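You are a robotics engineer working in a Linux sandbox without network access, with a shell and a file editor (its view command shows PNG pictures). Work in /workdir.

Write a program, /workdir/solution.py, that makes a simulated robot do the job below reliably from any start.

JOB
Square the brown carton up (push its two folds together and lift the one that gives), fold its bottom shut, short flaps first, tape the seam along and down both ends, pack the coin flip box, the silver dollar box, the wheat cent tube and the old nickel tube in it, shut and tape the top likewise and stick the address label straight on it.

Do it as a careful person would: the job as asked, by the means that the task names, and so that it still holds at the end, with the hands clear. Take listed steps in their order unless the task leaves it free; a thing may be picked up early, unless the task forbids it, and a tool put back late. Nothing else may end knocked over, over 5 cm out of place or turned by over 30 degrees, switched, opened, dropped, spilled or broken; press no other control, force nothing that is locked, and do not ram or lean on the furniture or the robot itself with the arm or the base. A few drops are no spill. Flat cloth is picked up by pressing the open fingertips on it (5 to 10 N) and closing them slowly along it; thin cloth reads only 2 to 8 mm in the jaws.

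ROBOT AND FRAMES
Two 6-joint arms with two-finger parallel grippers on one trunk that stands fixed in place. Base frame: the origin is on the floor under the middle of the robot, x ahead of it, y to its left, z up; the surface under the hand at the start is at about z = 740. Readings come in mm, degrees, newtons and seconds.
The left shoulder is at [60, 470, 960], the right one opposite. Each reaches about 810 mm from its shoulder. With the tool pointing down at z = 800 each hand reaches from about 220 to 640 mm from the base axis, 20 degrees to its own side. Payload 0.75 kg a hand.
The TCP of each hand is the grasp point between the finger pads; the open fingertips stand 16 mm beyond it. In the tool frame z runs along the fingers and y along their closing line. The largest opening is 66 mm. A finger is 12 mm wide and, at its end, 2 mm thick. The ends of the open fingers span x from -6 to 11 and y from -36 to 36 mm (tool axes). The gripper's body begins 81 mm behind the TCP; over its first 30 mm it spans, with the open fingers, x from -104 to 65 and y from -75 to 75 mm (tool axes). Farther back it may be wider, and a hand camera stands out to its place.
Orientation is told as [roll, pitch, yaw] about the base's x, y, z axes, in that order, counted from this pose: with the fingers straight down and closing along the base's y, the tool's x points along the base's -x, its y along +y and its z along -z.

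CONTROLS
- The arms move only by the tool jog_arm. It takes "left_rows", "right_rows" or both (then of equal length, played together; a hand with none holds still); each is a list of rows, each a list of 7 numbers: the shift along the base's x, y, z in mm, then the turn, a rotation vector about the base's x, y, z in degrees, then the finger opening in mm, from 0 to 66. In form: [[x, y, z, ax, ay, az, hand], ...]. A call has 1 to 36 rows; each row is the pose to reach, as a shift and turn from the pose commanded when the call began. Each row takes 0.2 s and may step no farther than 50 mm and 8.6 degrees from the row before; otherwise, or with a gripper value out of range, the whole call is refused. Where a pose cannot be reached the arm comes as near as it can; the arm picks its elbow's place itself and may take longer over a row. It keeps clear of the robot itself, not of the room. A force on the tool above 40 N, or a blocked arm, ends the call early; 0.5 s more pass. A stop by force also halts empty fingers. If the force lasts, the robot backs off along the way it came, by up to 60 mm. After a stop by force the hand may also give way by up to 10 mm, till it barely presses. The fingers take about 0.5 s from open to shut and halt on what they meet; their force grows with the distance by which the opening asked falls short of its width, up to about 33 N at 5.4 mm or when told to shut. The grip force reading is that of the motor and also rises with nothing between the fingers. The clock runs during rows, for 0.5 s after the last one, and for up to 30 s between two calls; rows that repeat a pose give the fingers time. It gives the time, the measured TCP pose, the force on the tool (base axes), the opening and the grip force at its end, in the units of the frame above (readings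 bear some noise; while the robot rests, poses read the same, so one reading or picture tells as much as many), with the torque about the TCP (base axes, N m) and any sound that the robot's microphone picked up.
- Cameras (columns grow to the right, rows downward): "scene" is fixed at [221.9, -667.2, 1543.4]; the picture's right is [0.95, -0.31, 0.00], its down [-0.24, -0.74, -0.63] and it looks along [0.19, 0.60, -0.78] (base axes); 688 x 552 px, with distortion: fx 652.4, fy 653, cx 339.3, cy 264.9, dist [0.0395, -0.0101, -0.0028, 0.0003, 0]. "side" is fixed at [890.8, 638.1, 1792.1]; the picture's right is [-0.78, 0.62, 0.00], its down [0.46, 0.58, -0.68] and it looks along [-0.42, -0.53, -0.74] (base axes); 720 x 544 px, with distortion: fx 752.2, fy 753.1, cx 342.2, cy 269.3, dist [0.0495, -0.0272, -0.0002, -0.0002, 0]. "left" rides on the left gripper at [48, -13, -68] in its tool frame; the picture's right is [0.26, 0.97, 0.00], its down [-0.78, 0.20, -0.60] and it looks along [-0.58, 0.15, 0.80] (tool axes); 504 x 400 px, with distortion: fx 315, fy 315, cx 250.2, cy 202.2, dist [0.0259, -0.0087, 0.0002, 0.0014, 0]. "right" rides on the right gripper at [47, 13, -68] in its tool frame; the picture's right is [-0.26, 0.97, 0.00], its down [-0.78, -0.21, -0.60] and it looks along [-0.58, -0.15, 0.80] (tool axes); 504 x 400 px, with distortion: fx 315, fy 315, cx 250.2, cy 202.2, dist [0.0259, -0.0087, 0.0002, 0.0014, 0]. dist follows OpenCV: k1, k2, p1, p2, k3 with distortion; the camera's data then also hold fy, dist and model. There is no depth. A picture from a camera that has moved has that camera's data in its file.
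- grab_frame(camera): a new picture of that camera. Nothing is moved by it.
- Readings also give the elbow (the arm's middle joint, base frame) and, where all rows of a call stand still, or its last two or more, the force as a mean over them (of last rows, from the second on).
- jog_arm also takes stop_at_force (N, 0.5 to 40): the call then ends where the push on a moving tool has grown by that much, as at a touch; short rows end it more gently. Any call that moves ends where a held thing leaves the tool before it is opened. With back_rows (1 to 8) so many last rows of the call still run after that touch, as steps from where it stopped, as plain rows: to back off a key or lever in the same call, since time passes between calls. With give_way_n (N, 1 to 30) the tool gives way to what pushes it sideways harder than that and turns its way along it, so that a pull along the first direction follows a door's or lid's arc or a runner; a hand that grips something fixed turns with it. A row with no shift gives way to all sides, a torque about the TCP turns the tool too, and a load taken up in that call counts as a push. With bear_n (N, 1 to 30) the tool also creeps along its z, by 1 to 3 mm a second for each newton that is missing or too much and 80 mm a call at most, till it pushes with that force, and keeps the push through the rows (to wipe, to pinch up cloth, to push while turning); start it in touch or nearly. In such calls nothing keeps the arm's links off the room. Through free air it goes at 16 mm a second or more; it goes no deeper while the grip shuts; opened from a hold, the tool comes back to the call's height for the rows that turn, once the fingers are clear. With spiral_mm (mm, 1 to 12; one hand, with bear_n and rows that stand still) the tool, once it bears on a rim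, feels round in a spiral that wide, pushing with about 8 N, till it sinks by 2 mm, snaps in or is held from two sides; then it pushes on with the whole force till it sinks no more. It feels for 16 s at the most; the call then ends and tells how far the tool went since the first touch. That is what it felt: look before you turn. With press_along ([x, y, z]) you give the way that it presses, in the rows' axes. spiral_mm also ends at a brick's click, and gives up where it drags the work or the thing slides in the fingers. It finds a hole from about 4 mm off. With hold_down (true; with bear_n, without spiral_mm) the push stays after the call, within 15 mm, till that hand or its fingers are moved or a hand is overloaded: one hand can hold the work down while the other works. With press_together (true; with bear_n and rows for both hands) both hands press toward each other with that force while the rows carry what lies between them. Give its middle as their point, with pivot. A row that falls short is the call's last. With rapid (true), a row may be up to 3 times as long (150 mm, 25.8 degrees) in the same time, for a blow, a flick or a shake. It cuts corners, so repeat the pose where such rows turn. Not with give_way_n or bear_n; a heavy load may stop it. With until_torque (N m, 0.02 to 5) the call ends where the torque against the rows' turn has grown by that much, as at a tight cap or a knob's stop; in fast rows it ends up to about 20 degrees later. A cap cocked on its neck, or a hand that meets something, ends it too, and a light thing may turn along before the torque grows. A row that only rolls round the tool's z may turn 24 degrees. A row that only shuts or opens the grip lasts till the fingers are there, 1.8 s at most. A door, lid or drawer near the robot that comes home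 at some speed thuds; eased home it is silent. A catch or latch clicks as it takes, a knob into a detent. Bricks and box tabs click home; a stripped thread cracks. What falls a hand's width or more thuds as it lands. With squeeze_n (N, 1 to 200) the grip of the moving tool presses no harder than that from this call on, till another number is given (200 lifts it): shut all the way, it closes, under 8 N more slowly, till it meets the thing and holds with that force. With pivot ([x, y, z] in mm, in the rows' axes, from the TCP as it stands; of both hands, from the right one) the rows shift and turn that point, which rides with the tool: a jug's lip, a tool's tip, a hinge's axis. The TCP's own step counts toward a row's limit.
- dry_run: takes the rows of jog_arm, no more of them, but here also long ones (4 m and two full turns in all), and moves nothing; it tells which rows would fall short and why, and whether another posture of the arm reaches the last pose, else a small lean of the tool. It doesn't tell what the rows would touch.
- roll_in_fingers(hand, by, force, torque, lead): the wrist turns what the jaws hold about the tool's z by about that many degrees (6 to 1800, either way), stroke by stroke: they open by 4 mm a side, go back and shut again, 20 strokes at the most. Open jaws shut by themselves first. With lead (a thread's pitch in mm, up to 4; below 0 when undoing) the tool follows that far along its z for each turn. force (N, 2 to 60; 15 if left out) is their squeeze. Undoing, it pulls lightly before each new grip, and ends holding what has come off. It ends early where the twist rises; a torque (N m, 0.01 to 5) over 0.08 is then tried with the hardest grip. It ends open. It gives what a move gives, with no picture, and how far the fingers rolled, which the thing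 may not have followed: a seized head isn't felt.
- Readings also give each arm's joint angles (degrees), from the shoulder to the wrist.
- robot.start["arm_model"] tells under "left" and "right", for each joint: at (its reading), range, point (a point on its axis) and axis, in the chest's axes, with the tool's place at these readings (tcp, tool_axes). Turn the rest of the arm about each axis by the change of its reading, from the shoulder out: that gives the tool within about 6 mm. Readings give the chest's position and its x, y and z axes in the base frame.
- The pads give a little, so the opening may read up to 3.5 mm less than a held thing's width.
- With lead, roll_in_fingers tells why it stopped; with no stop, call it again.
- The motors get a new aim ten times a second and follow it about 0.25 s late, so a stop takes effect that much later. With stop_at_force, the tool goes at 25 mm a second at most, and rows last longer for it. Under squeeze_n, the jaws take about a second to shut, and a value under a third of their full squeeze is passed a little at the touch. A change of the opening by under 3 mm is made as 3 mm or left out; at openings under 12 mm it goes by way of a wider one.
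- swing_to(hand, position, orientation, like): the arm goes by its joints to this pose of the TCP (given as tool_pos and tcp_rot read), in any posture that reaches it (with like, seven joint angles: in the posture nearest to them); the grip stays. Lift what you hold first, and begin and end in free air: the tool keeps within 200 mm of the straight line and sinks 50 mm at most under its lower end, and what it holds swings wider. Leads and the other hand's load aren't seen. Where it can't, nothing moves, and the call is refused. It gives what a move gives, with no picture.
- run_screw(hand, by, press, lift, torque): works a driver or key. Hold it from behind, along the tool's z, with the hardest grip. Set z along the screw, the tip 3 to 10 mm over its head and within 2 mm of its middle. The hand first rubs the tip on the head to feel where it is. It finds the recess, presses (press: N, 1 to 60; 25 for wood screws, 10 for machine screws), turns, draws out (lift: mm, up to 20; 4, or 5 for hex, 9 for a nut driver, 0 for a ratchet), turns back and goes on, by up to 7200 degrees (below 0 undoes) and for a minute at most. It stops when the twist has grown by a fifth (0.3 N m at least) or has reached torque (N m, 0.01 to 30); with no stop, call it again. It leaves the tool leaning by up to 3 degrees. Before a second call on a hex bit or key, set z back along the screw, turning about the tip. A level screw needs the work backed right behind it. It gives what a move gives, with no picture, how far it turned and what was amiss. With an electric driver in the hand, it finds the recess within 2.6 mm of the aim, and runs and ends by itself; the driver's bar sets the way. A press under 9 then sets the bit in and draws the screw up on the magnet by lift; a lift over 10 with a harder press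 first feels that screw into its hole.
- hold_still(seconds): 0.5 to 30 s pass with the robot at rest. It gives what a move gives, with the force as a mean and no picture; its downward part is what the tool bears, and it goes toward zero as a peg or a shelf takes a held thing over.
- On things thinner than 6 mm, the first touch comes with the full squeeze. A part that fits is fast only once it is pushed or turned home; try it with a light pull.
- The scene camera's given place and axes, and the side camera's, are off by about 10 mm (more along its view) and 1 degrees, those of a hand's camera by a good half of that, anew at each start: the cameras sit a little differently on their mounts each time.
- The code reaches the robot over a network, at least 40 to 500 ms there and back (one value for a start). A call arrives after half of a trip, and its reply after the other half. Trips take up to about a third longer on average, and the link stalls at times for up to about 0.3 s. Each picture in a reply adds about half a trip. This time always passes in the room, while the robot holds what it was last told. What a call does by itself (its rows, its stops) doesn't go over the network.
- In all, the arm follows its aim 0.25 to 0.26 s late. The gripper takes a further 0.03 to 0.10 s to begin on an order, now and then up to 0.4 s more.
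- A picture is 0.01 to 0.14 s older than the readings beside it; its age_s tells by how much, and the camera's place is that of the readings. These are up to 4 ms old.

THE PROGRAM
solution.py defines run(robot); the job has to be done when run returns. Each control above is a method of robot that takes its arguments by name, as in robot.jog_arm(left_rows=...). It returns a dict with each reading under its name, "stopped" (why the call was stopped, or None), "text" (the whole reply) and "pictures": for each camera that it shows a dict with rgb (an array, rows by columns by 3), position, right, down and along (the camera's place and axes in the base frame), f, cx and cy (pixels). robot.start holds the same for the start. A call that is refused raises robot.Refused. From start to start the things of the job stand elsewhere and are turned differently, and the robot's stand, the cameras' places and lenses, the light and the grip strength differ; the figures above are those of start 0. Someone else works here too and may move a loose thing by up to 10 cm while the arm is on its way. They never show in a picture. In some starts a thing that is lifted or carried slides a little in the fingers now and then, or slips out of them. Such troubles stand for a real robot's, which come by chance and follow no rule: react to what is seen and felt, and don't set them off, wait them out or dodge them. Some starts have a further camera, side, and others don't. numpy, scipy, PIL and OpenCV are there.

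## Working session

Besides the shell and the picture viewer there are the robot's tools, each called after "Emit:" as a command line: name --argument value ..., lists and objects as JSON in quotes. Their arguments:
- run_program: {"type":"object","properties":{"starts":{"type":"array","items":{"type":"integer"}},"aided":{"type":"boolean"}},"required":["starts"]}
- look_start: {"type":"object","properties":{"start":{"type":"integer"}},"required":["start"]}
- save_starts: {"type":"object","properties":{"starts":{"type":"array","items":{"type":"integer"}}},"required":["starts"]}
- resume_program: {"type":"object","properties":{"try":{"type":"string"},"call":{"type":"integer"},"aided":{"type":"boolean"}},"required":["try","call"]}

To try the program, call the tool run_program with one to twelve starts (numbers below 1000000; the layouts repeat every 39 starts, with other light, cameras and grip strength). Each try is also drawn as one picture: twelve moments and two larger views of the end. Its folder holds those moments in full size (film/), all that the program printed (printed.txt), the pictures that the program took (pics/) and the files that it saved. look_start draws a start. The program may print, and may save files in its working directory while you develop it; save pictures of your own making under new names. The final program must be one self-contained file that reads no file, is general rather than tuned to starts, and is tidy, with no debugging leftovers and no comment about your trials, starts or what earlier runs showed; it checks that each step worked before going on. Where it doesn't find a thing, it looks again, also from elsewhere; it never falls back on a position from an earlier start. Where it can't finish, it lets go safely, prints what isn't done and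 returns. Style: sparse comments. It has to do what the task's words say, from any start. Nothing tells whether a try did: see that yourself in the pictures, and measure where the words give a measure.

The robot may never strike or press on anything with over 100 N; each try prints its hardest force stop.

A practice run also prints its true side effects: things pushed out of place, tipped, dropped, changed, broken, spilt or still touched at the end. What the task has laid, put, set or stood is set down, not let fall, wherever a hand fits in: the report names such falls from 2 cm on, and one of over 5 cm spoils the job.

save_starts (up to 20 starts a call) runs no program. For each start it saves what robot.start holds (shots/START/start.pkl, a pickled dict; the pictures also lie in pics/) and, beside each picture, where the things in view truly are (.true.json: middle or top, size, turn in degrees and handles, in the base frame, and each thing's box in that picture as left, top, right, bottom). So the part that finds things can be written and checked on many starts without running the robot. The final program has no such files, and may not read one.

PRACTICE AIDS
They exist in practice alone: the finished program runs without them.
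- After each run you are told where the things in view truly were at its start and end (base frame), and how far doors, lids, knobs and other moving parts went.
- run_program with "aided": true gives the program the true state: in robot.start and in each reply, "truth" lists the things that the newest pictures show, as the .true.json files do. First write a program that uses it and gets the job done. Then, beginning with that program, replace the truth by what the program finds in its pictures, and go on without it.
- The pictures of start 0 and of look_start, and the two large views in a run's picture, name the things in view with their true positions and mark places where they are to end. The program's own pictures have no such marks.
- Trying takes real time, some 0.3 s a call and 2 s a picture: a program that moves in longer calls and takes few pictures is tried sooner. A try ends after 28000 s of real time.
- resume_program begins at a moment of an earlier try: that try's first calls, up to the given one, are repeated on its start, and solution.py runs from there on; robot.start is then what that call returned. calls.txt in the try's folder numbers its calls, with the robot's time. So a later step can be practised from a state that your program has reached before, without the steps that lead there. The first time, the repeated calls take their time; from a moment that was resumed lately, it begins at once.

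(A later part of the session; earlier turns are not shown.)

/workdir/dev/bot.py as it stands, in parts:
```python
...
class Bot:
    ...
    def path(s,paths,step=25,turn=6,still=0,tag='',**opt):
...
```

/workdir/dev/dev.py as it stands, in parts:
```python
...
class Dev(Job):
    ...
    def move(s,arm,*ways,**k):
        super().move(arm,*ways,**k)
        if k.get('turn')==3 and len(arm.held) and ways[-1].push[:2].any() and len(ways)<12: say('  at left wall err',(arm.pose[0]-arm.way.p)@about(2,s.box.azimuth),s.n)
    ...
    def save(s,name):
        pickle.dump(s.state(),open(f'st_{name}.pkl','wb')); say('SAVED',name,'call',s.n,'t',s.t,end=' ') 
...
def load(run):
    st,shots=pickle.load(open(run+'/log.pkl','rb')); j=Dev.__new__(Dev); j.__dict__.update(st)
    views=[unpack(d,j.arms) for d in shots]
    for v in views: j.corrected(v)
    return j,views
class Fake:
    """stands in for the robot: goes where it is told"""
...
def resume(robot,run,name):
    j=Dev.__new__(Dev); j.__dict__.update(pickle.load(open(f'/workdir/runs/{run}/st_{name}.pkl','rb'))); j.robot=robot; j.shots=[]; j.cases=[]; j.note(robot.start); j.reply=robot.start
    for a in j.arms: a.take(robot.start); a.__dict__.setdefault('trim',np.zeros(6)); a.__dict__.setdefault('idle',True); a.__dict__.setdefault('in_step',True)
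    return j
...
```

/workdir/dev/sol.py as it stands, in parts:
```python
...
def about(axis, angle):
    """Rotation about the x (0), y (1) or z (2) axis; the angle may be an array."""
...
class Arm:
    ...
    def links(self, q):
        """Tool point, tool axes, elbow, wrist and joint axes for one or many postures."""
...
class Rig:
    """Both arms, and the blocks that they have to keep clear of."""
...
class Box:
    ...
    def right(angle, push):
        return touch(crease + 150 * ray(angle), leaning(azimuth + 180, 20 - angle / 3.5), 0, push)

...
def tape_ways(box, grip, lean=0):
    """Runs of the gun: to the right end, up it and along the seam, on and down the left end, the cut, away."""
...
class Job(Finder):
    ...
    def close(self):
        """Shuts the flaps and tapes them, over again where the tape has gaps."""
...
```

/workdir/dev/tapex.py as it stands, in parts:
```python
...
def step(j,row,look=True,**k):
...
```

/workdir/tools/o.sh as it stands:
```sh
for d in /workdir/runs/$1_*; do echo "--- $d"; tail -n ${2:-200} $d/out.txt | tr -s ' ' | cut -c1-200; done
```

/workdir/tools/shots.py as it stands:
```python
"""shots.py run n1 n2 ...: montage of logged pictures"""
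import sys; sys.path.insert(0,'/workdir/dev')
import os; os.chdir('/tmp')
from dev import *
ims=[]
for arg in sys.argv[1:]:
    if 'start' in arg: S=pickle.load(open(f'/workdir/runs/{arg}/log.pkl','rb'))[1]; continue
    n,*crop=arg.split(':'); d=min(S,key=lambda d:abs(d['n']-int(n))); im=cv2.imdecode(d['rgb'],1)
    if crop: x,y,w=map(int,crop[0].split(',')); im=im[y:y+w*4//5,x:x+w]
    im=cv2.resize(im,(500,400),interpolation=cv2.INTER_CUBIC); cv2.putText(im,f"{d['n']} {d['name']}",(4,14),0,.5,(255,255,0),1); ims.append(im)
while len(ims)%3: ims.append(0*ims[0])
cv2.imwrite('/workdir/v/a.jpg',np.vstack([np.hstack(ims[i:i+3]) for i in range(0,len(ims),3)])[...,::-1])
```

View /workdir/runs/091_start47/film.png

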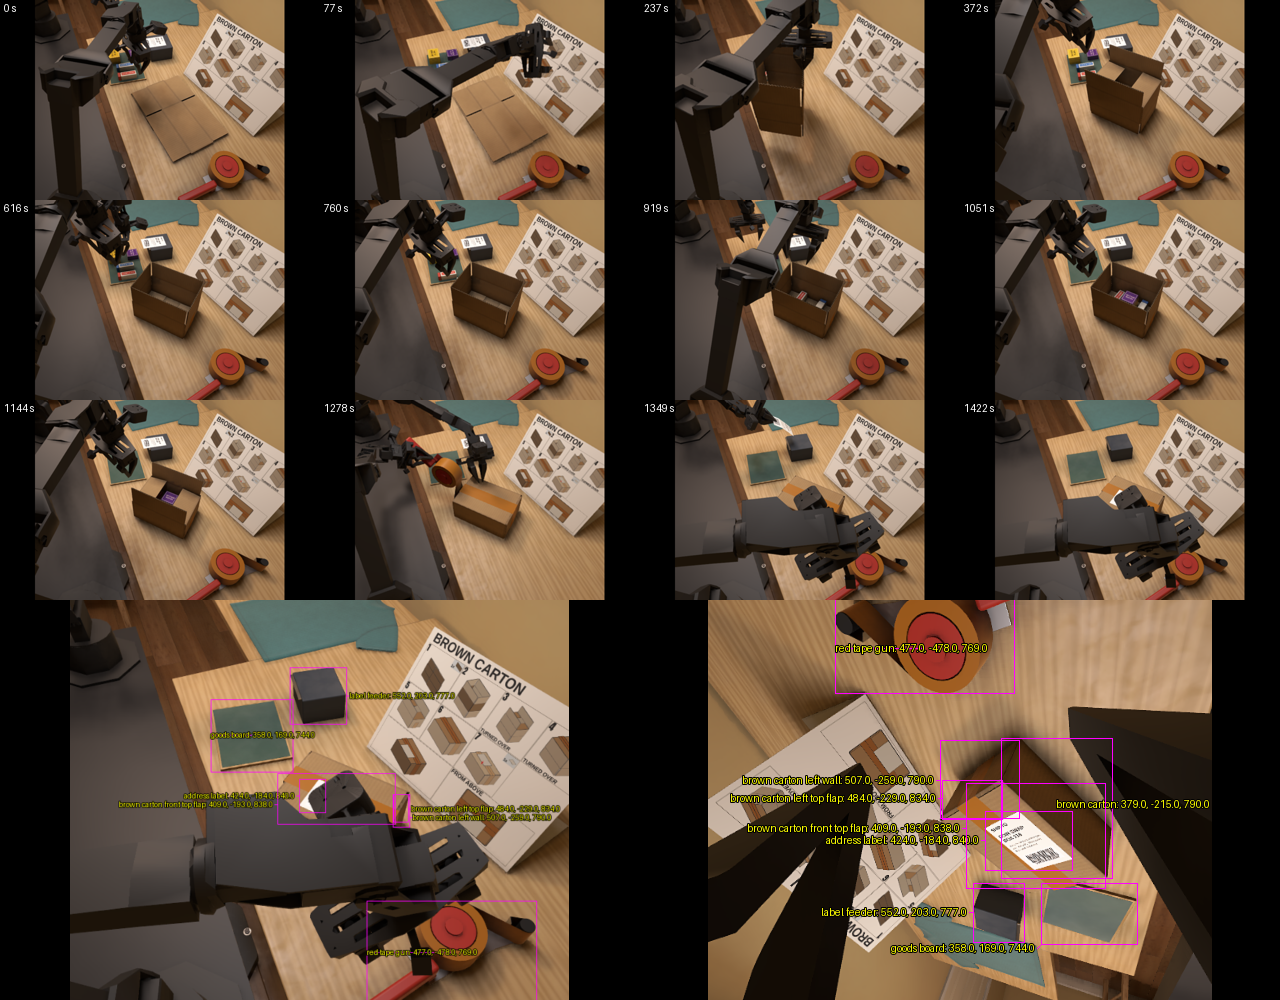

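View /workdir/runs/091_start53/film.png

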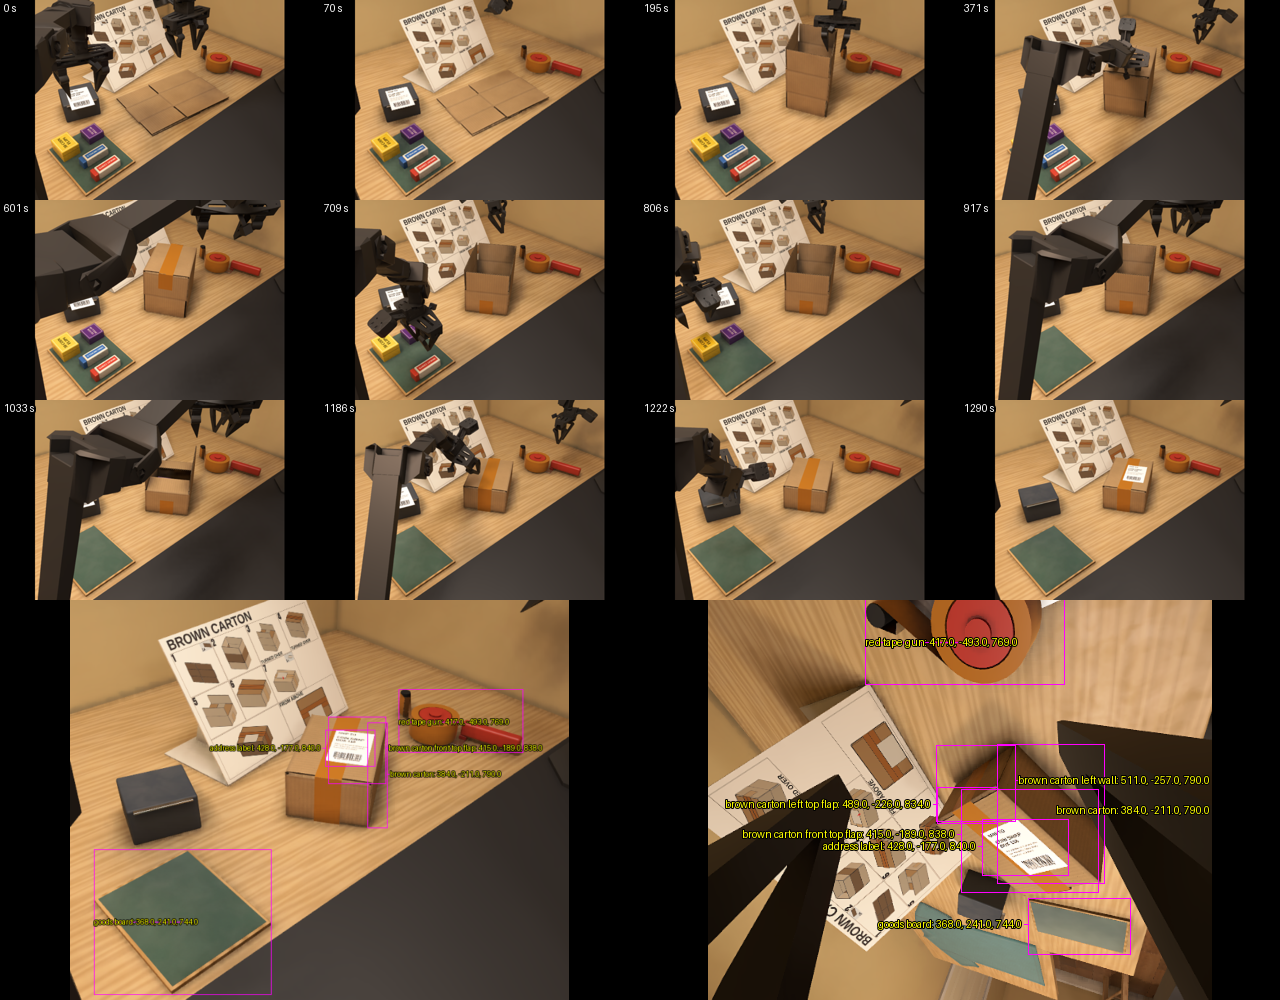

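```bash
cd /workdir && sed -n 255,261p runs/091_start47/calls.txt | tr '\n' ';'; sed -n 294,300p runs/091_start47/calls.txt | tr '\n' ';'; cat tools/rests.py | head -20; python3 tools/rests.py 091_start47 255 300 40 | cut -c1-170 | grep -v left | head -30; python3 tools/shots.py 091_start47 253 259 292 293 304 308 311 316 317
```

```text
255 644.2 s grab_frame;256 647.7 s jog_arm;257 649.3 s jog_arm;258 651.5 s jog_arm;259 651.7 s grab_frame;260 652.1 s grab_frame;261 652.5 s grab_frame;294 728.0 s grab_frame;295 731.5 s jog_arm;296 733.0 s jog_arm;297 734.8 s jog_arm;298 736.8 s jog_arm;299 738.3 s jog_arm;300 740.0 s jog_arm;"""rests.py run n0 n1: wanted pose, push and error at the end of each move"""
import sys,pickle; sys.path.insert(0,'/workdir/dev')
import os; os.chdir('/tmp')
from dev import *
A=Rig(Fake(0)); f=open(f'/workdir/runs/{sys.argv[1]}/rests.pkl','rb'); az=float(sys.argv[4]) if sys.argv[4:] else 0
while 1:
    try: d=pickle.load(f)
    except EOFError: break
    if int(sys.argv[2])<=d['n']<=int(sys.argv[3]):
        a=getattr(A,d['arm']); T=about(2,az)
        print(d['n'],d['arm'][0],'rows',d['rows'],a.links(d['goal'])[0],'push',d['push'][:3]@T,'err',d['err']@T,'dq',d['read']+d['offset']-d['goal'],'free',(a.links(d['goal']+a.aim(d['goal'],0,d['push'])-a.aim(d['goal'],0,0*d['push']))[0]-a.links(d['goal'])[0])@T)
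256 r rows None [303.1  21.  765.1] push [0. 0. 0.] err [-2.1 -0.7 -0. ] dq [ 0.  -0.3  0.5  0.1 -0.1 -0.3] free [0. 0. 0.]
257 r rows None [303.1  21.  765.1] push [0. 0. 0.] err [-2.1 -0.7 -0.2] dq [ 0.  -0.2  0.5  0.  -0.2 -0.3] free [-0. -0.  0.]
258 r rows None [303.1  21.  865.1] push [0. 0. 0.] err [-1.5 -0.2  1.1] dq [-0.  -0.5  0.7  0.1 -0.5 -0.1] free [0. 0. 0.]
262 r rows None [303.1  21.  865.1] push [0. 0. 0.] err [-1.1  0.1  2.4] dq [ 0.  -0.6  0.6  0.1 -0.4 -0.1] free [-0. -0. -0.]
263 r rows None [293.4  12.9 952.3] push [0. 0. 0.] err [-1.2 -1.6  0.2] dq [-0.1 -0.4  0.6 -0.1 -0.3  0.1] free [-0. -0.  0.]
265 l rows None [ 414.5  409.6 1124.9] push [0. 0. 0.] err [-3.  -1.6 -0.8] dq [-0.7  0.   0.1  0.2  0.1 -0.7] free [ 0. -0.  0.]
266 r rows None [ 348.5 -514.  1077.9] push [0. 0. 0.] err [ 1.  -0.4 -1.1] dq [ 0.1  0.1  0.2  0.  -0.4 -0. ] free [ 0. -0.  0.]
267 r rows None [ 348.5 -514.  1077.9] push [0. 0. 0.] err [-0.3  0.5 -1.8] dq [ 0.   0.1  0.2 -0.  -0.  -0.2] free [0. 0. 0.]
268 l rows None [ 159.5   -5.7 1154.1] push [0. 0. 0.] err [-1.4 -2.2  0.5] dq [ 0.1  0.8 -1.3 -0.2  0.4  0.4] free [-0. -0.  0.]
270 r rows None [ 267.2 -187.7 1080.6] push [0. 0. 0.] err [-1.2  0.4 -0. ] dq [ 0.2 -0.2  0.2 -0.2 -0.   0.3] free [-0. -0.  0.]
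274 r rows None [ 348.5 -514.  1077.9] push [0. 0. 0.] err [ 0.3  0.9 -0. ] dq [-0.   0.  -0.   0.2  0.2 -0. ] free [ 0. -0.  0.]
275 l rows None [262.1 -42.3 865.7] push [0. 0. 0.] err [ 0.5 -3.9  1. ] dq [ 0.   0.5 -1.2  0.4  0.3 -0.7] free [ 0. -0. -0.]
276 l rows None [262.1 -42.3 865.7] push [0. 0. 0.] err [ 0.2 -3.7  0.1] dq [ 0.   0.6 -1.2  0.3  0.3 -0.7] free [ 0. -0. -0.]
280 l rows None [261.2 -41.8 766.8] push [0. 0. 0.] err [ 0.4 -3.9 -0.6] dq [ 0.   0.7 -1.4  0.5  0.5 -0.6] free [-0. -0.  0.]
281 l rows None [261.2 -41.8 766.8] push [0. 0. 0.] err [ 0.1 -0.8 -0.3] dq [ 0.   0.2 -0.3  0.   0.2 -0. ] free [-0. -0.  0.]
282 l rows None [261.2 -41.8 766.8] push [0. 0. 0.] err [ 0.2 -0.8 -0.5] dq [ 0.   0.   0.1 -0.2 -0.4  0.2] free [ 0. -0. -0.]
283 l rows None [261.2 -41.8 856.8] push [0. 0. 1.] err [-0.  -0.5 -2.7] dq [-0.   0.3 -0.1  0.  -0.2 -0.4] free [-0.3 -0.5  1.5]
284 l rows None [307.4  26.2 857.9] push [0. 0. 0.] err [ 1.6 -0.4 -5.5] dq [ 0.3  1.1 -0.9 -0.3  0.6  0.6] free [0. 0. 0.]
285 l rows None [307.4  26.2 789.9] push [0. 0. 1.] err [ 0.8 -2.8  0.6] dq [ 0.3  0.8 -1.7 -0.3  1.1  1.1] free [ 0.  -0.6  1.3]
286 l rows None [307.4  26.2 768.9] push [0. 0. 0.] err [ 0.5 -1.8 -0.8] dq [ 0.2  0.9 -1.6 -0.2  1.1  0.8] free [ 0. -0.  0.]
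287 l rows None [307.4  26.2 768.9] push [0. 0. 0.] err [-0.1 -3.3  0.2] dq [ 0.2  0.9 -1.9 -0.2  1.1  0.6] free [0. 0. 0.]
288 l rows None [307.4  26.2 863.9] push [0. 0. 0.] err [ 0.  -2.5  0.5] dq [ 0.1  0.7 -1.5 -0.   0.8  0.5] free [0. 0. 0.]
289 l rows None [ 414.5  409.6 1124.9] push [0. 0. 0.] err [ 0.4 -0.7 -2.7] dq [-0.1  0.1  0.4  0.1 -0.5  0.2] free [ 0. -0.  0.]
290 r rows None [305.   24.2 866.8] push [0. 0. 0.] err [-0.3  1.1  1.5] dq [ 0.3 -0.1 -0.2 -0.6  0.4  0.6] free [0. 0. 0.]
291 r rows None [305.   24.2 866.8] push [0. 0. 0.] err [-1.1  1.1 -0.1] dq [ 0.3 -0.1  0.2 -0.6  0.   0.8] free [0. 0. 0.]
295 r rows None [303.9  21.2 765.4] push [0. 0. 0.] err [0.5 0.1 2.2] dq [-0.1 -0.2 -0.2  0.8  0.3 -1.2] free [-0. -0.  0.]
296 r rows None [303.9  21.2 765.4] push [0. 0. 0.] err [1.4 0.2 2.3] dq [-0.2 -0.2 -0.1  0.5 -0.1 -0.7] free [-0. -0.  0.]
297 r rows None [303.9  21.2 855.4] push [0. 0. 1.] err [ 0.2 -1.4 -2.7] dq [-0.2  0.3 -0.1  0.3  0.1 -0.4] free [0.7 0.3 1.6]
298 r rows None [ 478.8 -178.5  965. ] push [0. 0. 0.] err [ 20.8 202.7 -18.6] dq [ 21.2   9.5 -11.7   1.3   3.4  19.2] free [0. 0. 0.]
299 r rows None [364.4  -9.9 946.4] push [0. 0. 0.] err [ 0.4 -0.3  0.2] dq [ 0.   0.  -0.1 -0.2  0.   0.1] free [0. 0. 0.]
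```

View /workdir/v/a.jpg

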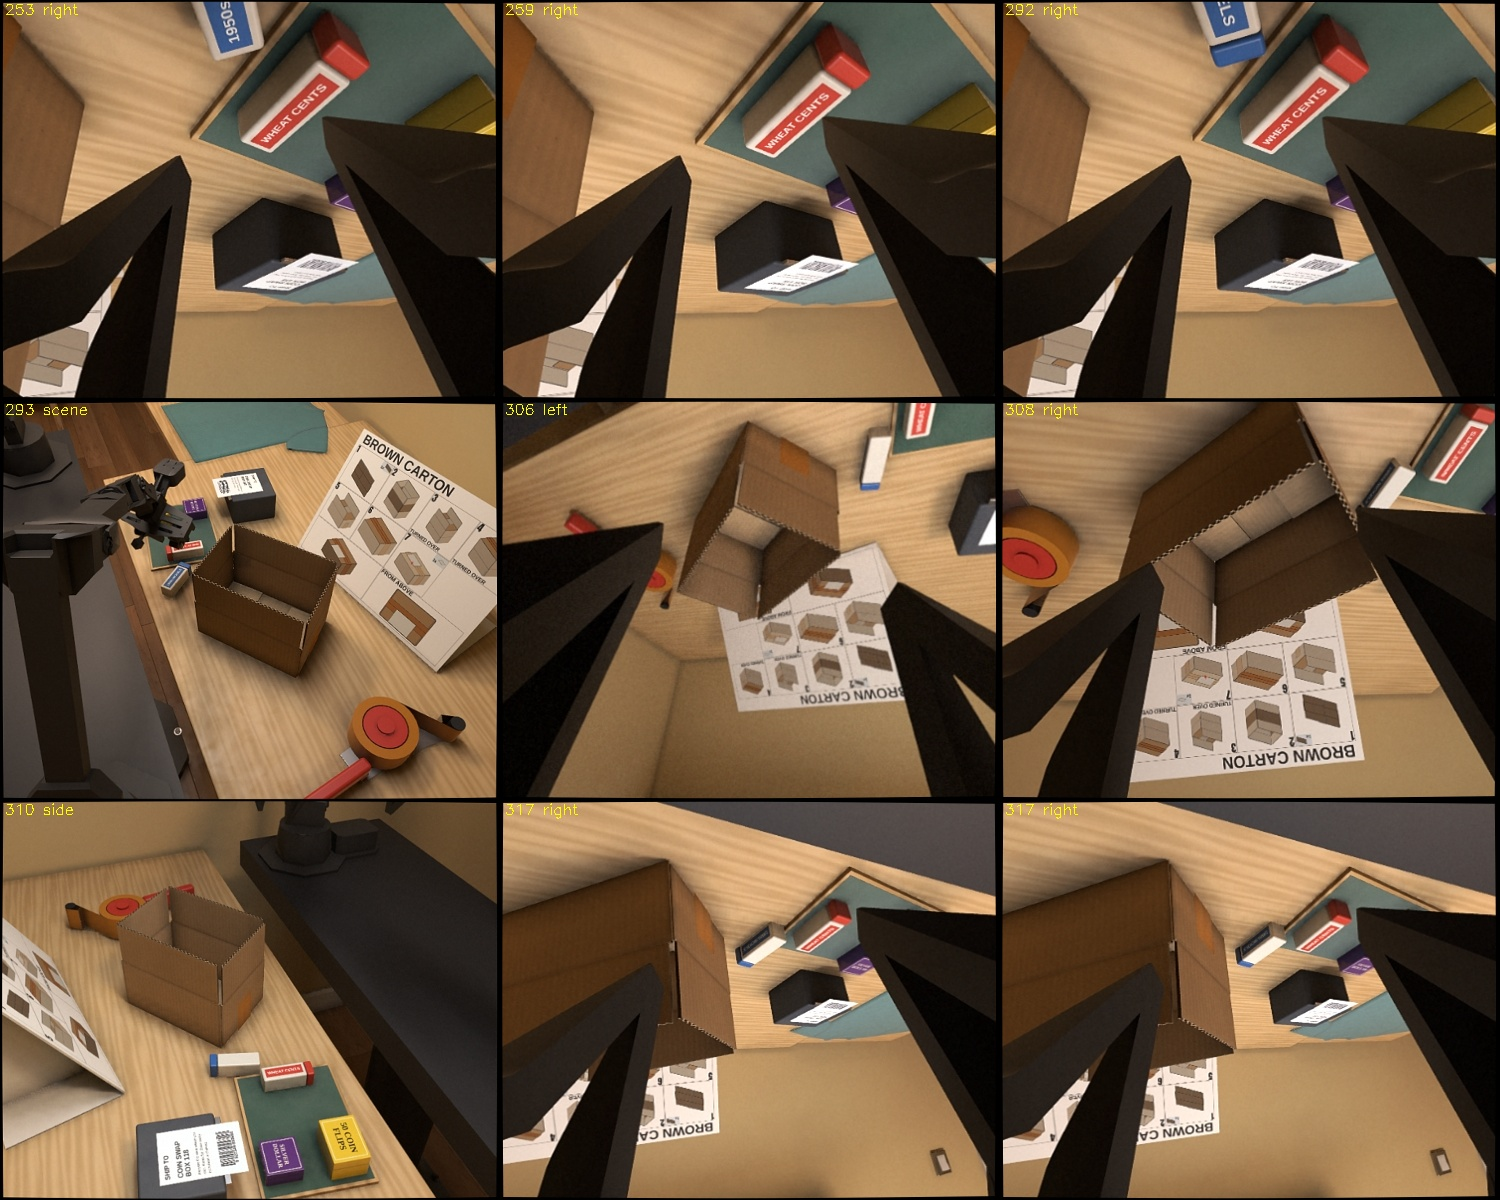

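```bash
cd /workdir && cat > tools/heard.py <<'E'
"""heard.py run: sounds and pose errors of the tape runs"""
import sys,pickle; sys.path.insert(0,'/workdir/dev')
import os; os.chdir('/tmp')
from dev import *
A=Rig(Fake(0))
for run in sys.argv[1:]:
  f=open(f'/workdir/runs/{run}/rests.pkl','rb'); print(run); T=about(2,126)
  while 1:
    try: d=pickle.load(f)
    except EOFError: break
    if d['rows'] and ('rip' in d['rows'] or 'snap' in d['rows']): print(d['n'],d['arm'][0],A.right.links(d['goal'])[0],'err',d['err']@T,'dq',d['read']+d['offset']-d['goal'],d['rows'][:330])
E
python3 tools/heard.py 091_start47 091_start53; python3 tools/shots.py 091_start47 568 570 571 572 091_start53 201 203 204 205 539 541 542 543
```

```text
091_start47
198 r [ 538.9 -305.1 1091.7] err [-2.  -0.6 -3.6] dq [-0.1  0.7 -0.6 -0.4  0.6  0.9] rip, rip
199 r [ 465.5 -210.4 1098.5] err [-0.1  0.5 -3.8] dq [-0.1  0.3  0.2  0.1  0.3  0.5] rip, rip, rip
201 r [ 336.8  -44.4 1121. ] err [ 3.   0.7 -3.4] dq [ 0.2  0.2  0.2  0.3 -0.2  0.2] rip, rip, rip
202 r [ 261.6   52.7 1034.3] err [1.9 2.2 0.5] dq [ 0.3 -0.3  0.5 -0.1 -0.1  2.8] rip
203 r [ 261.6   52.7 1006. ] err [ 2.2  1.5 -0. ] dq [ 0.3 -0.1  0.3 -0.1 -0.2  2.7] rip
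204 r [ 281.4   27.  1050. ] err [-1.7 -0.1  1.7] dq [-0.1 -0.4  0.5 -0.4 -0.2  0.7] snap
550 r [ 549.8 -320.6 1016.1] err [-2.3  1.7 -1.9] dq [-0.4  0.   0.3  0.2 -0.   0.8] rip, rip, rip
551 r [ 475.1 -227.  1022.8] err [ 0.2  0.3 -1.5] dq [-0.1  0.2  0.1  0.4  0.2  0.8] rip, rip, rip
553 r [ 344.7  -63.9 1045.3] err [0.6 0.7 1.3] dq [ 0.  -0.4  0.3  0.  -0.4 -0.3] rip, rip, rip, rip
554 r [268.6  31.4 959.3] err [ 2.7  3.7 -0.3] dq [ 0.5 -0.3  0.7 -0.3 -0.1  3.1] rip
555 r [268.6  31.4 931. ] err [2.2 2.5 1.5] dq [ 0.4 -0.4  0.5 -0.2 -0.1  2.9] rip, snap, rip
556 r [288.5   6.4 974.6] err [ 1.8 -0.3  0.8] dq [ 0.2  0.1 -0.2 -0.2  0.1  1. ] snap
091_start53
183 r [ 536.6 -312.5 1086.6] err [-1.5 -0.2 -2.6] dq [-0.2  0.4 -0.1 -0.   0.2  1.2] rip, snap, rip, rip
184 r [ 467.6 -215.  1093.2] err [ 0.4  0.5 -3.3] dq [-0.1  0.2  0.3  0.5  0.2  0.5] rip, rip, rip
186 r [ 348.4  -46.5 1115.7] err [ 1.2  0.1 -0.4] dq [ 0.1 -0.   0.2 -0.  -0.3  0. ] rip, rip, rip, rip
187 r [ 279.1   51.4 1025.5] err [1.1 1.  3.4] dq [ 0.2 -0.2 -0.2 -0.2  0.2  2.4] rip
188 r [ 279.1   51.4 1002.8] err [0.5 1.2 3.3] dq [ 0.2 -0.4  0.2 -0.1  0.1  2.5] rip
189 r [ 297.1   26.1 1045.5] err [1.7 0.1 1.6] dq [ 0.2  0.1 -0.4 -0.1  0.3  0.6] snap
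225 r [ 536.  -313.  1090.2] err [-2.   0.8 -3.7] dq [-0.3  0.2  0.3  0.1 -0.1  0.4] rip, rip
226 r [ 468.3 -214.3 1096.9] err [ 1.4  0.8 -5.1] dq [0.1 0.2 0.4 0.  0.2 0.9] rip, rip, rip
228 r [ 350.1  -42.  1119.4] err [ 6.7  2.2 -5.8] dq [ 0.5  0.3  0.2  0.8 -0.1  1.3] rip, rip, rip
229 r [ 281.1   58.5 1033.4] err [-0.3  0.6  2. ] dq [ 0.  -0.3  0.2 -0.1 -0.   2.3] rip
231 r [ 299.2   32.1 1048.7] err [-0.2  1.   1.7] dq [ 0.2 -0.3  0.5 -0.6 -0.1  0.8] snap
521 r [ 550.5 -313.7 1011.8] err [-1.6  0.5 -1.8] dq [-0.2  0.2 -0.1 -0.2  0.2  1.5] rip, rip, rip
522 r [ 477.2 -219.4 1018.4] err [ 1.3  0.7 -2.4] dq [ 0.1  0.1  0.2 -0.  -0.1  1.2] rip, rip, rip
524 r [ 351.   -56.9 1040.9] err [ 6.2  3.2 -7.2] dq [ 0.6  0.3  0.6  0.6 -0.5  1.7] rip, rip, rip, rip
525 r [277.7  37.5 951. ] err [-0.4 -0.7  2.6] dq [-0.1 -0.3 -0.  -0.  -0.1  1.6] rip
526 r [277.7  37.5 928.4] err [-1.6 -0.1  2.3] dq [-0.1 -0.4  0.5 -0.3 -0.1  2.6] rip, snap, rip
527 r [296.6  13.2 970.8] err [-0.7 -0.3  0. ] dq [-0.1 -0.1  0.2 -0.2 -0.1  0.7] snap
```

View /workdir/v/a.jpg

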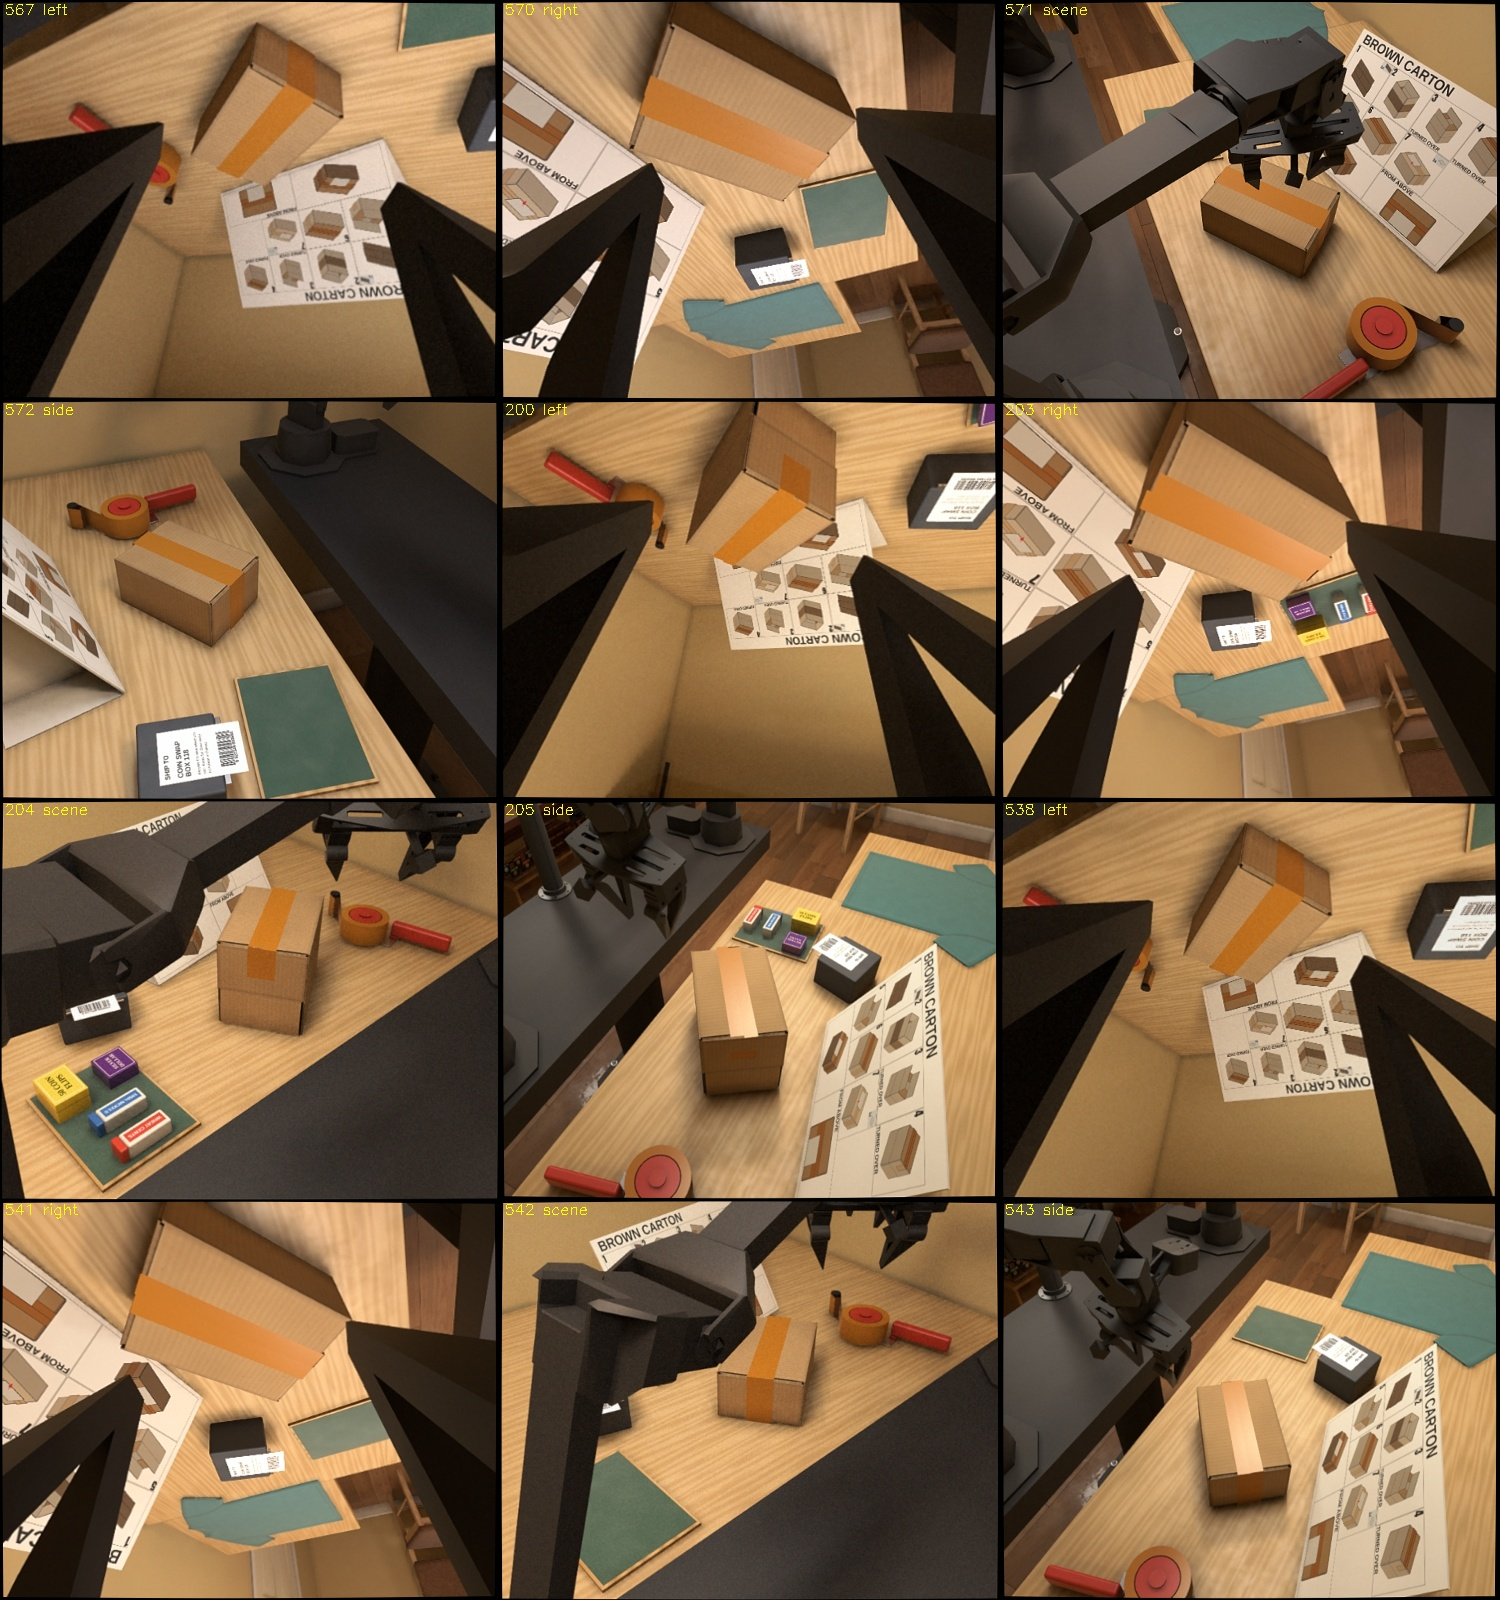

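```bash
cd /workdir && cat dev/tapex.py | head -60; grep -l snap runs/*/out.txt | tr '\n' ' '; grep -h "heard" runs/08[0-5]*/out.txt | tr -s ' \n' ' ' | cut -c1-900; python3 tools/shots.py 091_start53 205:230,250,200 247:230,250,200 543:230,250,200
```

```text
from dev import *
def coords(j,p): b=j.box; d=p-b.at(0,0,2); return vec(d@b.along,d@b.across,d[2])
def roller_way(j,along,up,angle,ahead=0,below=0):
    box,grip=j.box,j.gun_grip
    u = box.along * cos(angle) + Z * sin(angle)
    G = np.stack([u, np.cross(u, box.across), -box.across], 1)
    lever, force = G @ (ROLLER - grip.p), ahead * box.along - below * Z
    torque = np.cross(lever, force) + np.cross(G @ (vec(100, 18, 0) - grip.p), GUN_WEIGHT)
    return Way(box.at(along, 0, up + 2) - lever, G @ grip.R, 0, np.r_[force + GUN_WEIGHT, torque])
def step(j,row,look=True,**k):
    j.heard=''; j.move(j.right,roller_way(j,*row),step=6,turn=3,rest=1,**k); h=j.heard
    p,R=j.right.pose; G=R@j.gun_grip.R.T; m=p+G@(ROLLER-j.gun_grip.p); b=j.box; tr=''
    al=np.degrees(np.arctan2(G[2,0],G[:,0]@b.along)); F=vec(*j.last['right_contact_force'])
    if look:
        n=j.n; r=j.call('grab_frame',camera='side'); cv2.imwrite(f'w_{n:04d}_side.jpg',r['pictures']['side']['rgb'][...,::-1]); T={t['name']:t for t in r['truth']}
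        t=T.get('red tape gun')
        if t:
            H=np.reshape(t['handles'],-1); u=unit(vec(*t['centre'])-H); a=np.degrees(np.arctan2(u[2],u@b.along))+10.5
            y=np.cross(u,b.across); y=unit(y); x=u*cos(10.5)-y*sin(10.5); y=np.cross(x,b.across)
            tr=f"true {coords(j,H+233*x-31.5*y)} a{np.degrees(np.arctan2(x[2],x@b.along)):.0f}"
        tr+=' '+' '.join('%.0f'%T[k]['now'] for k in T if k.endswith(('top' if b.height==UPRIGHT else 'bottom')+' flap'))
    say(f'#{j.n}',row,coords(j,m),f'a{al:.0f} F({F@b.along:.0f},{F[2]:.0f})',tr,h)
runs/062_start0/out.txt runs/063_start0/out.txt runs/074_start0/out.txt runs/076_start0/out.txt runs/079_start0/out.txt  heard 5 0 heard 12 1 heard 12 2 heard 5 0 heard 9 0 heard 9 1 heard 5 0 heard 9 0 heard 9 1 heard 4 0 heard 8 0 heard 8 1 heard 5 0 heard 9 0 heard 9 1 heard 6 0 heard 11 0 heard 11 1 heard 6 0 heard 12 0 heard 12 1 
```

View /workdir/v/a.jpg

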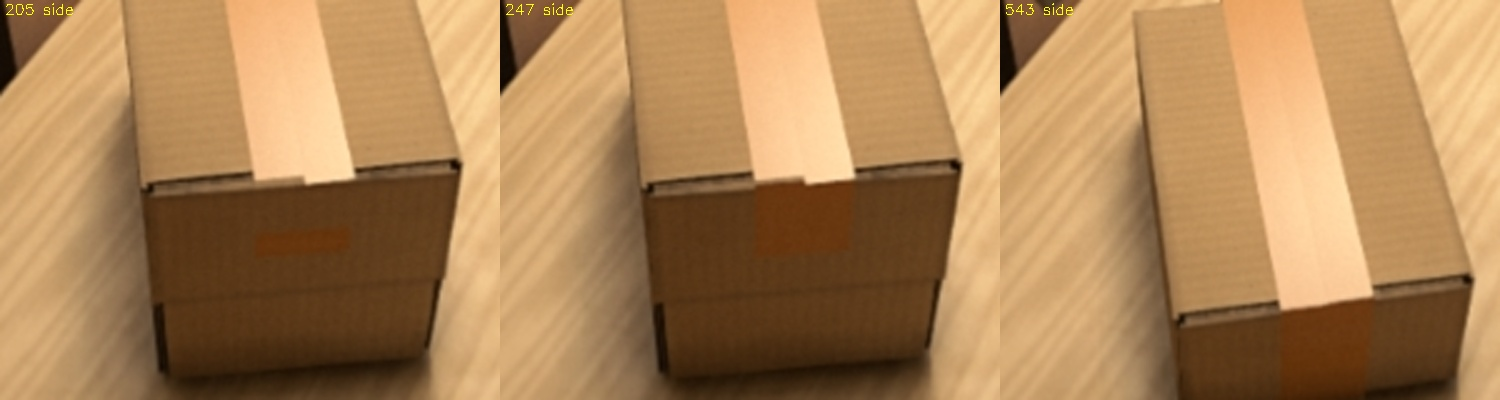

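```bash
cd /workdir && for r in 062 063 074 076 079; do echo "-- $r"; grep -h "^#[0-9]* (" runs/${r}_start0/out.txt | tr -s ' ' | cut -c1-150 | head -34; done
```

```text
-- 062
-- 063
-- 074
-- 076
-- 079
#491 (-170, 55, -55) [-170. -1.4 50.3] a-55 F(3,-4) true [-176.1 17.4 55.5] a-56 90 90 90 90 
#495 (-170, 55, -55) [-170.1 -0.2 50. ] a-55 F(-1,-8) true [-171.6 5.7 51.3] a-55 90 90 90 90 
#497 (-155, -40, -55) [-156.6 0.8 -38.6] a-56 F(-1,-1) true [-157. 7.4 -37.7] a-56 90 90 90 90 
#499 (-128, -40, -55, 6) [-127.6 -0.8 -45.6] a-57 F(-7,-8) true [-130.5 6.7 -47.7] a-58 90 90 90 90 rip
#500 (-128, -15, -55, 6) [-126.9 -0.1 -23.6] a-57 F(-7,-9) 
#501 (-128, 0, -55, 4, -2) [-126.5 -1.1 -7.3] a-57 F(-4,-9) rip
#502 (-128, 12, -55, 2, -2) [-117.8 1.6 13.3] a-54 F(-1,-8) 
#503 (-124, 24, -58) [-125. 0.2 21.2] a-58 F(-4,-7) 
#504 (-106, 24, -65) [-106.1 -0.3 21.9] a-65 F(-3,-7) 
#505 (-106, 14, -65, 0, 6) [-104.8 -1.7 12.4] a-65 F(-1,3) rip
#506 (20, 14, -70, 1, 6) [24.2 -2.5 12.9] a-69 F(-1,-3) rip, rip, rip, rip
#509 (60, 14, -85, 0, 6) [60.5 -1.2 13.3] a-84 F(-0,-2) true [58.6 1.9 12.9] a-85 90 90 90 90 rip, rip
#511 (100, 14, -105, 0, 6) [96. -0.2 13.3] a-105 F(-2,3) true [92.1 4.3 13.6] a-106 90 90 90 90 rip, rip
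#513 (108, 14, -110, 0, 5) [103.6 -0.4 13.2] a-110 F(-4,0) true [100. 3.4 13.6] a-111 90 90 90 90 
#515 (118, 16, -115, 0, 2) [119.4 -1.6 11.7] a-114 F(-3,-3) true [116.8 3.9 12.3] a-115 90 90 90 90 
#517 (132, 12, -128) [133.7 0.4 10.7] a-127 F(-3,-2) true [130. 3.4 11.2] a-128 90 90 90 90 
#519 (132, -5, -146) [134.5 -1.1 -6.8] a-145 F(-3,-2) true [131.3 4.8 -5.7] a-145 90 90 90 90 
#521 (126, -8, -146) [129.8 -0.6 -8.5] a-145 F(1,-3) true [126.6 3.7 -6.1] a-145 90 90 90 90 
#523 (126, -8, -146, -6) [125.3 0.8 -10. ] a-144 F(5,-3) true [123. 3.8 -9.3] a-145 90 90 90 90 rip
#525 (126, -22, -146, -6) [125.2 0.6 -26.6] a-144 F(4,-1) true [123. 2.8 -26.4] a-144 90 90 90 90 rip
#527 (126, -40, -146, -6) [124.8 -0.9 -44.9] a-144 F(2,-1) true [123.7 2.2 -46. ] a-143 90 90 90 90 rip
#529 (126, -40, -137, -6) [124. -0. -46.5] a-136 F(8,-9) true [121.6 4.4 -46.5] a-136 90 90 90 90 
#531 (126, -40, -128, -6) [125.2 -0.1 -44.8] a-127 F(8,-7) true [125. 3.1 -45.1] a-126 90 90 90 90 snap
#533 (140, -40, -126) [141.2 -2.1 -44. ] a-125 F(1,-7) true [141.2 1.9 -45.5] a-125 90 90 90 90 
#535 (170, -40, -130) [172.5 0. -40.8] a-129 F(-3,-2) true [173.8 4.3 -43.2] a-128 90 90 90 90 
#537 (190, 10, -120) [192.1 -2.2 5.5] a-119 F(0,-8) true [192.8 2.8 4.5] a-119 90 90 90 90 
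#539 (160, 90, -100) [161.7 -0.3 85. ] a-100 F(4,-6) true [162. 5.2 85.1] a-100 90 90 90 90 
```

```bash
cd /workdir && cat > solution.py <<'E'
import sys; sys.path.insert(0,'/workdir/dev')
from dev import *
import tapex
class Done(Exception): pass
def run(robot):
    j=resume(robot,'091_start53','1')
    def run_tape(grip,first):
        j.gun_grip=grip; del j.run_tape; j.save('t')
        j.move(j.right,*tape_ways(j.box,grip)[0],rest=2)
        for row in ((-128,-39,-55),(-128,-39,-55,6),(-128,-39,-55,6),(-128,-31,-55,6),(-128,-23,-55,6),(-128,-15,-55,6),(-128,-7,-55,5,-1)): tapex.step(j,row)
        raise Done
    j.run_tape=run_tape
    try: j.close()
    except Done: pass
E
```

```text
(no output)
```

Emit:
resume_program --try "091_start53" --call 86 --aided true

```text
start 53: the program ran to its end; ended at 427 s after 121 calls; force stops 0; side effects: swap carton back bottom is still touched; swap carton front bottom is still touched; tape gun is still touched; picture: runs/092_start53/film.png
truly, at the start (base frame, mm): brown carton middle [419.0, -78.0, 742.0], turned -97.0 degrees; coin flip box middle [429.0, 286.0, 768.0], turned 1.0 degrees; brown carton inside top [377.0, -73.0, 818.0], turned -97.0 degrees; silver dollar box middle [431.0, 194.0, 761.0], turned 1.0 degrees; wheat cent tube middle [286.0, 240.0, 762.0], turned 1.0 degrees; old nickel tube middle [346.0, 241.0, 762.0], turned 1.0 degrees; address label middle [559.0, 157.0, 815.0], turned -107.0 degrees; goods board middle [368.0, 241.0, 744.0], turned 1.0 degrees; brown carton left bottom flap middle [341.0, -34.0, 748.0], turned to 0.0 degrees (shut 90.0, open 0.0); brown carton front bottom flap middle [333.0, -68.0, 742.0], turned to 0.0 degrees (shut 90.0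, open 0.0); brown carton left wall middle [423.0, -44.0, 748.0], turned to 2.0 degrees (shut 90.0, open 0.0); brown carton back bottom flap middle [315.0, -217.0, 751.0], turned to 0.0 degrees (shut 90.0, open 0.0); label feeder middle [583.0, 150.0, 777.0], turned -107.0 degrees; brown carton right bottom flap middle [315.0, -252.0, 744.0], turned to -0.0 degrees (shut 90.0, open 0.0); brown carton back wall middle [401.0, -227.0, 751.0], turned to 178.0 degrees (shut 90.0, open 0.0); brown carton left top flap middle [505.0, -54.0, 748.0], turned to 0.0 degrees (shut 90.0, open 0.0)
truly, at the end (base frame, mm): brown carton middle [485.0, -95.0, 864.0], turned 125.0 degrees; coin flip box middle [429.0, 286.0, 768.0], turned 1.0 degrees; brown carton inside top [421.0, -139.0, 906.0], turned 125.0 degrees; silver dollar box middle [431.0, 194.0, 761.0], turned 1.0 degrees; wheat cent tube middle [286.0, 240.0, 762.0], turned 1.0 degrees; old nickel tube middle [346.0, 241.0, 762.0], turned 1.0 degrees; address label middle [559.0, 157.0, 815.0], turned -107.0 degrees; brown carton right bottom flap middle [377.0, -77.0, 907.0], turned to 91.8 degrees (shut 90.0, open 0.0); red tape gun middle [558.0, -340.0, 988.0], turned 122.0 degrees; brown carton right wall middle [356.0, -44.0, 864.0], turned to 87.6 degrees (shut 90.0, open 0.0); brown carton back bottom flap middle [386.0, -156.0, 912.0], turned to 90.4 degrees (shut 90.0, open 0.0); brown carton front bottom flap middle [453.0, -117.0, 912.0], turned to 90.3 degrees (shut 90.0, open 0.0); brown carton back wall middle [355.0, -178.0, 864.0], turned to 92.4 degrees (shut 90.0, open 0.0); brown carton left bottom flap middle [463.0, -196.0, 908.0], turned to 90.6 degrees (shut 90.0, open 0.0); brown carton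 right top flap middle [356.0, -44.0, 781.0], turned to -0.0 degrees (shut 90.0, open 0.0); brown carton front top flap middle [483.0, -96.0, 778.0], turned to 2.4 degrees (shut 90.0, open 0.0)
truly, parts that move: brown carton left bottom flap turns from 90 (shut) to 0 (open) degrees: 0 at the start, -0.5 to 156.6 on the way, 90.6 at the end; brown carton front bottom flap turns from 90 (shut) to 0 (open) degrees: 0 at the start, -1 to 90.3 on the way, 90.3 at the end; brown carton left wall turns from 90 (shut) to 0 (open) degrees: 2 at the start, 2 to 135 on the way, 87.6 at the end; brown carton back bottom flap turns from 90 (shut) to 0 (open) degrees: 0 at the start, -1.6 to 90.4 on the way, 90.4 at the end; brown carton right bottom flap turns from 90 (shut) to 0 (open) degrees: -0 at the start, -1.3 to 154.9 on the way, 91.8 at the end; brown carton back wall turns from 90 (shut) to 0 (open) degrees: 178 at the start, 45 to 178 on the way, 92.4 at the end; brown carton left top flap turns from 90 (shut) to 0 (open) degrees: 0 at the start, 0 to 0 on the way, -0 at the end; brown carton right wall turns from 90 (shut) to 0 (open) degrees: 2 at the start, 2 to 135 on the way, 87.6 at the end
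```

```bash
cd /workdir && sh tools/o.sh 092 12
```

```text
--- /workdir/runs/092_start53
 at left wall err [ 3.3 -0.5 -1.2] 196
#197 (-128, -39, -55, 6) [-125.5 -0.9 -41.1] a-55 F(-9,-5) true [-130. -0.2 -44.5] a-56 92 90 90 91 rip
 at left wall err [ 3.5 -0.4 -1.1] 198
#199 (-128, -39, -55, 6) [-125.4 -0.9 -41. ] a-55 F(-9,-5) true [-130.4 0.9 -45.3] a-56 92 90 90 91 
 at left wall err [ 5.8 -0.9 -2.5] 200
#201 (-128, -31, -55, 6) [-124.1 -1.4 -35.3] a-56 F(-5,-7) true [-129.5 0.4 -40.2] a-57 92 90 90 91 
 at left wall err [ 5.5 -1.6 -4.1] 202
#203 (-128, -23, -55, 6) [-124.3 -0.4 -28.8] a-56 F(-4,-9) true [-129.3 1.3 -33.6] a-56 92 90 90 91 
 at left wall err [ 5.2 -2.8 -3.1] 204
#205 (-128, -15, -55, 6) [-124.2 0.2 -19.5] a-56 F(-4,-8) true [-130.5 1.3 -25.8] a-57 92 90 90 91 
 at left wall err [ 4.6 -3.5 -2. ] 206
#207 (-128, -7, -55, 5, -1) [-124.3 1.5 -9.9] a-55 F(-4,-8) true [-129.7 3.5 -15.6] a-56 92 90 90 91 rip
```

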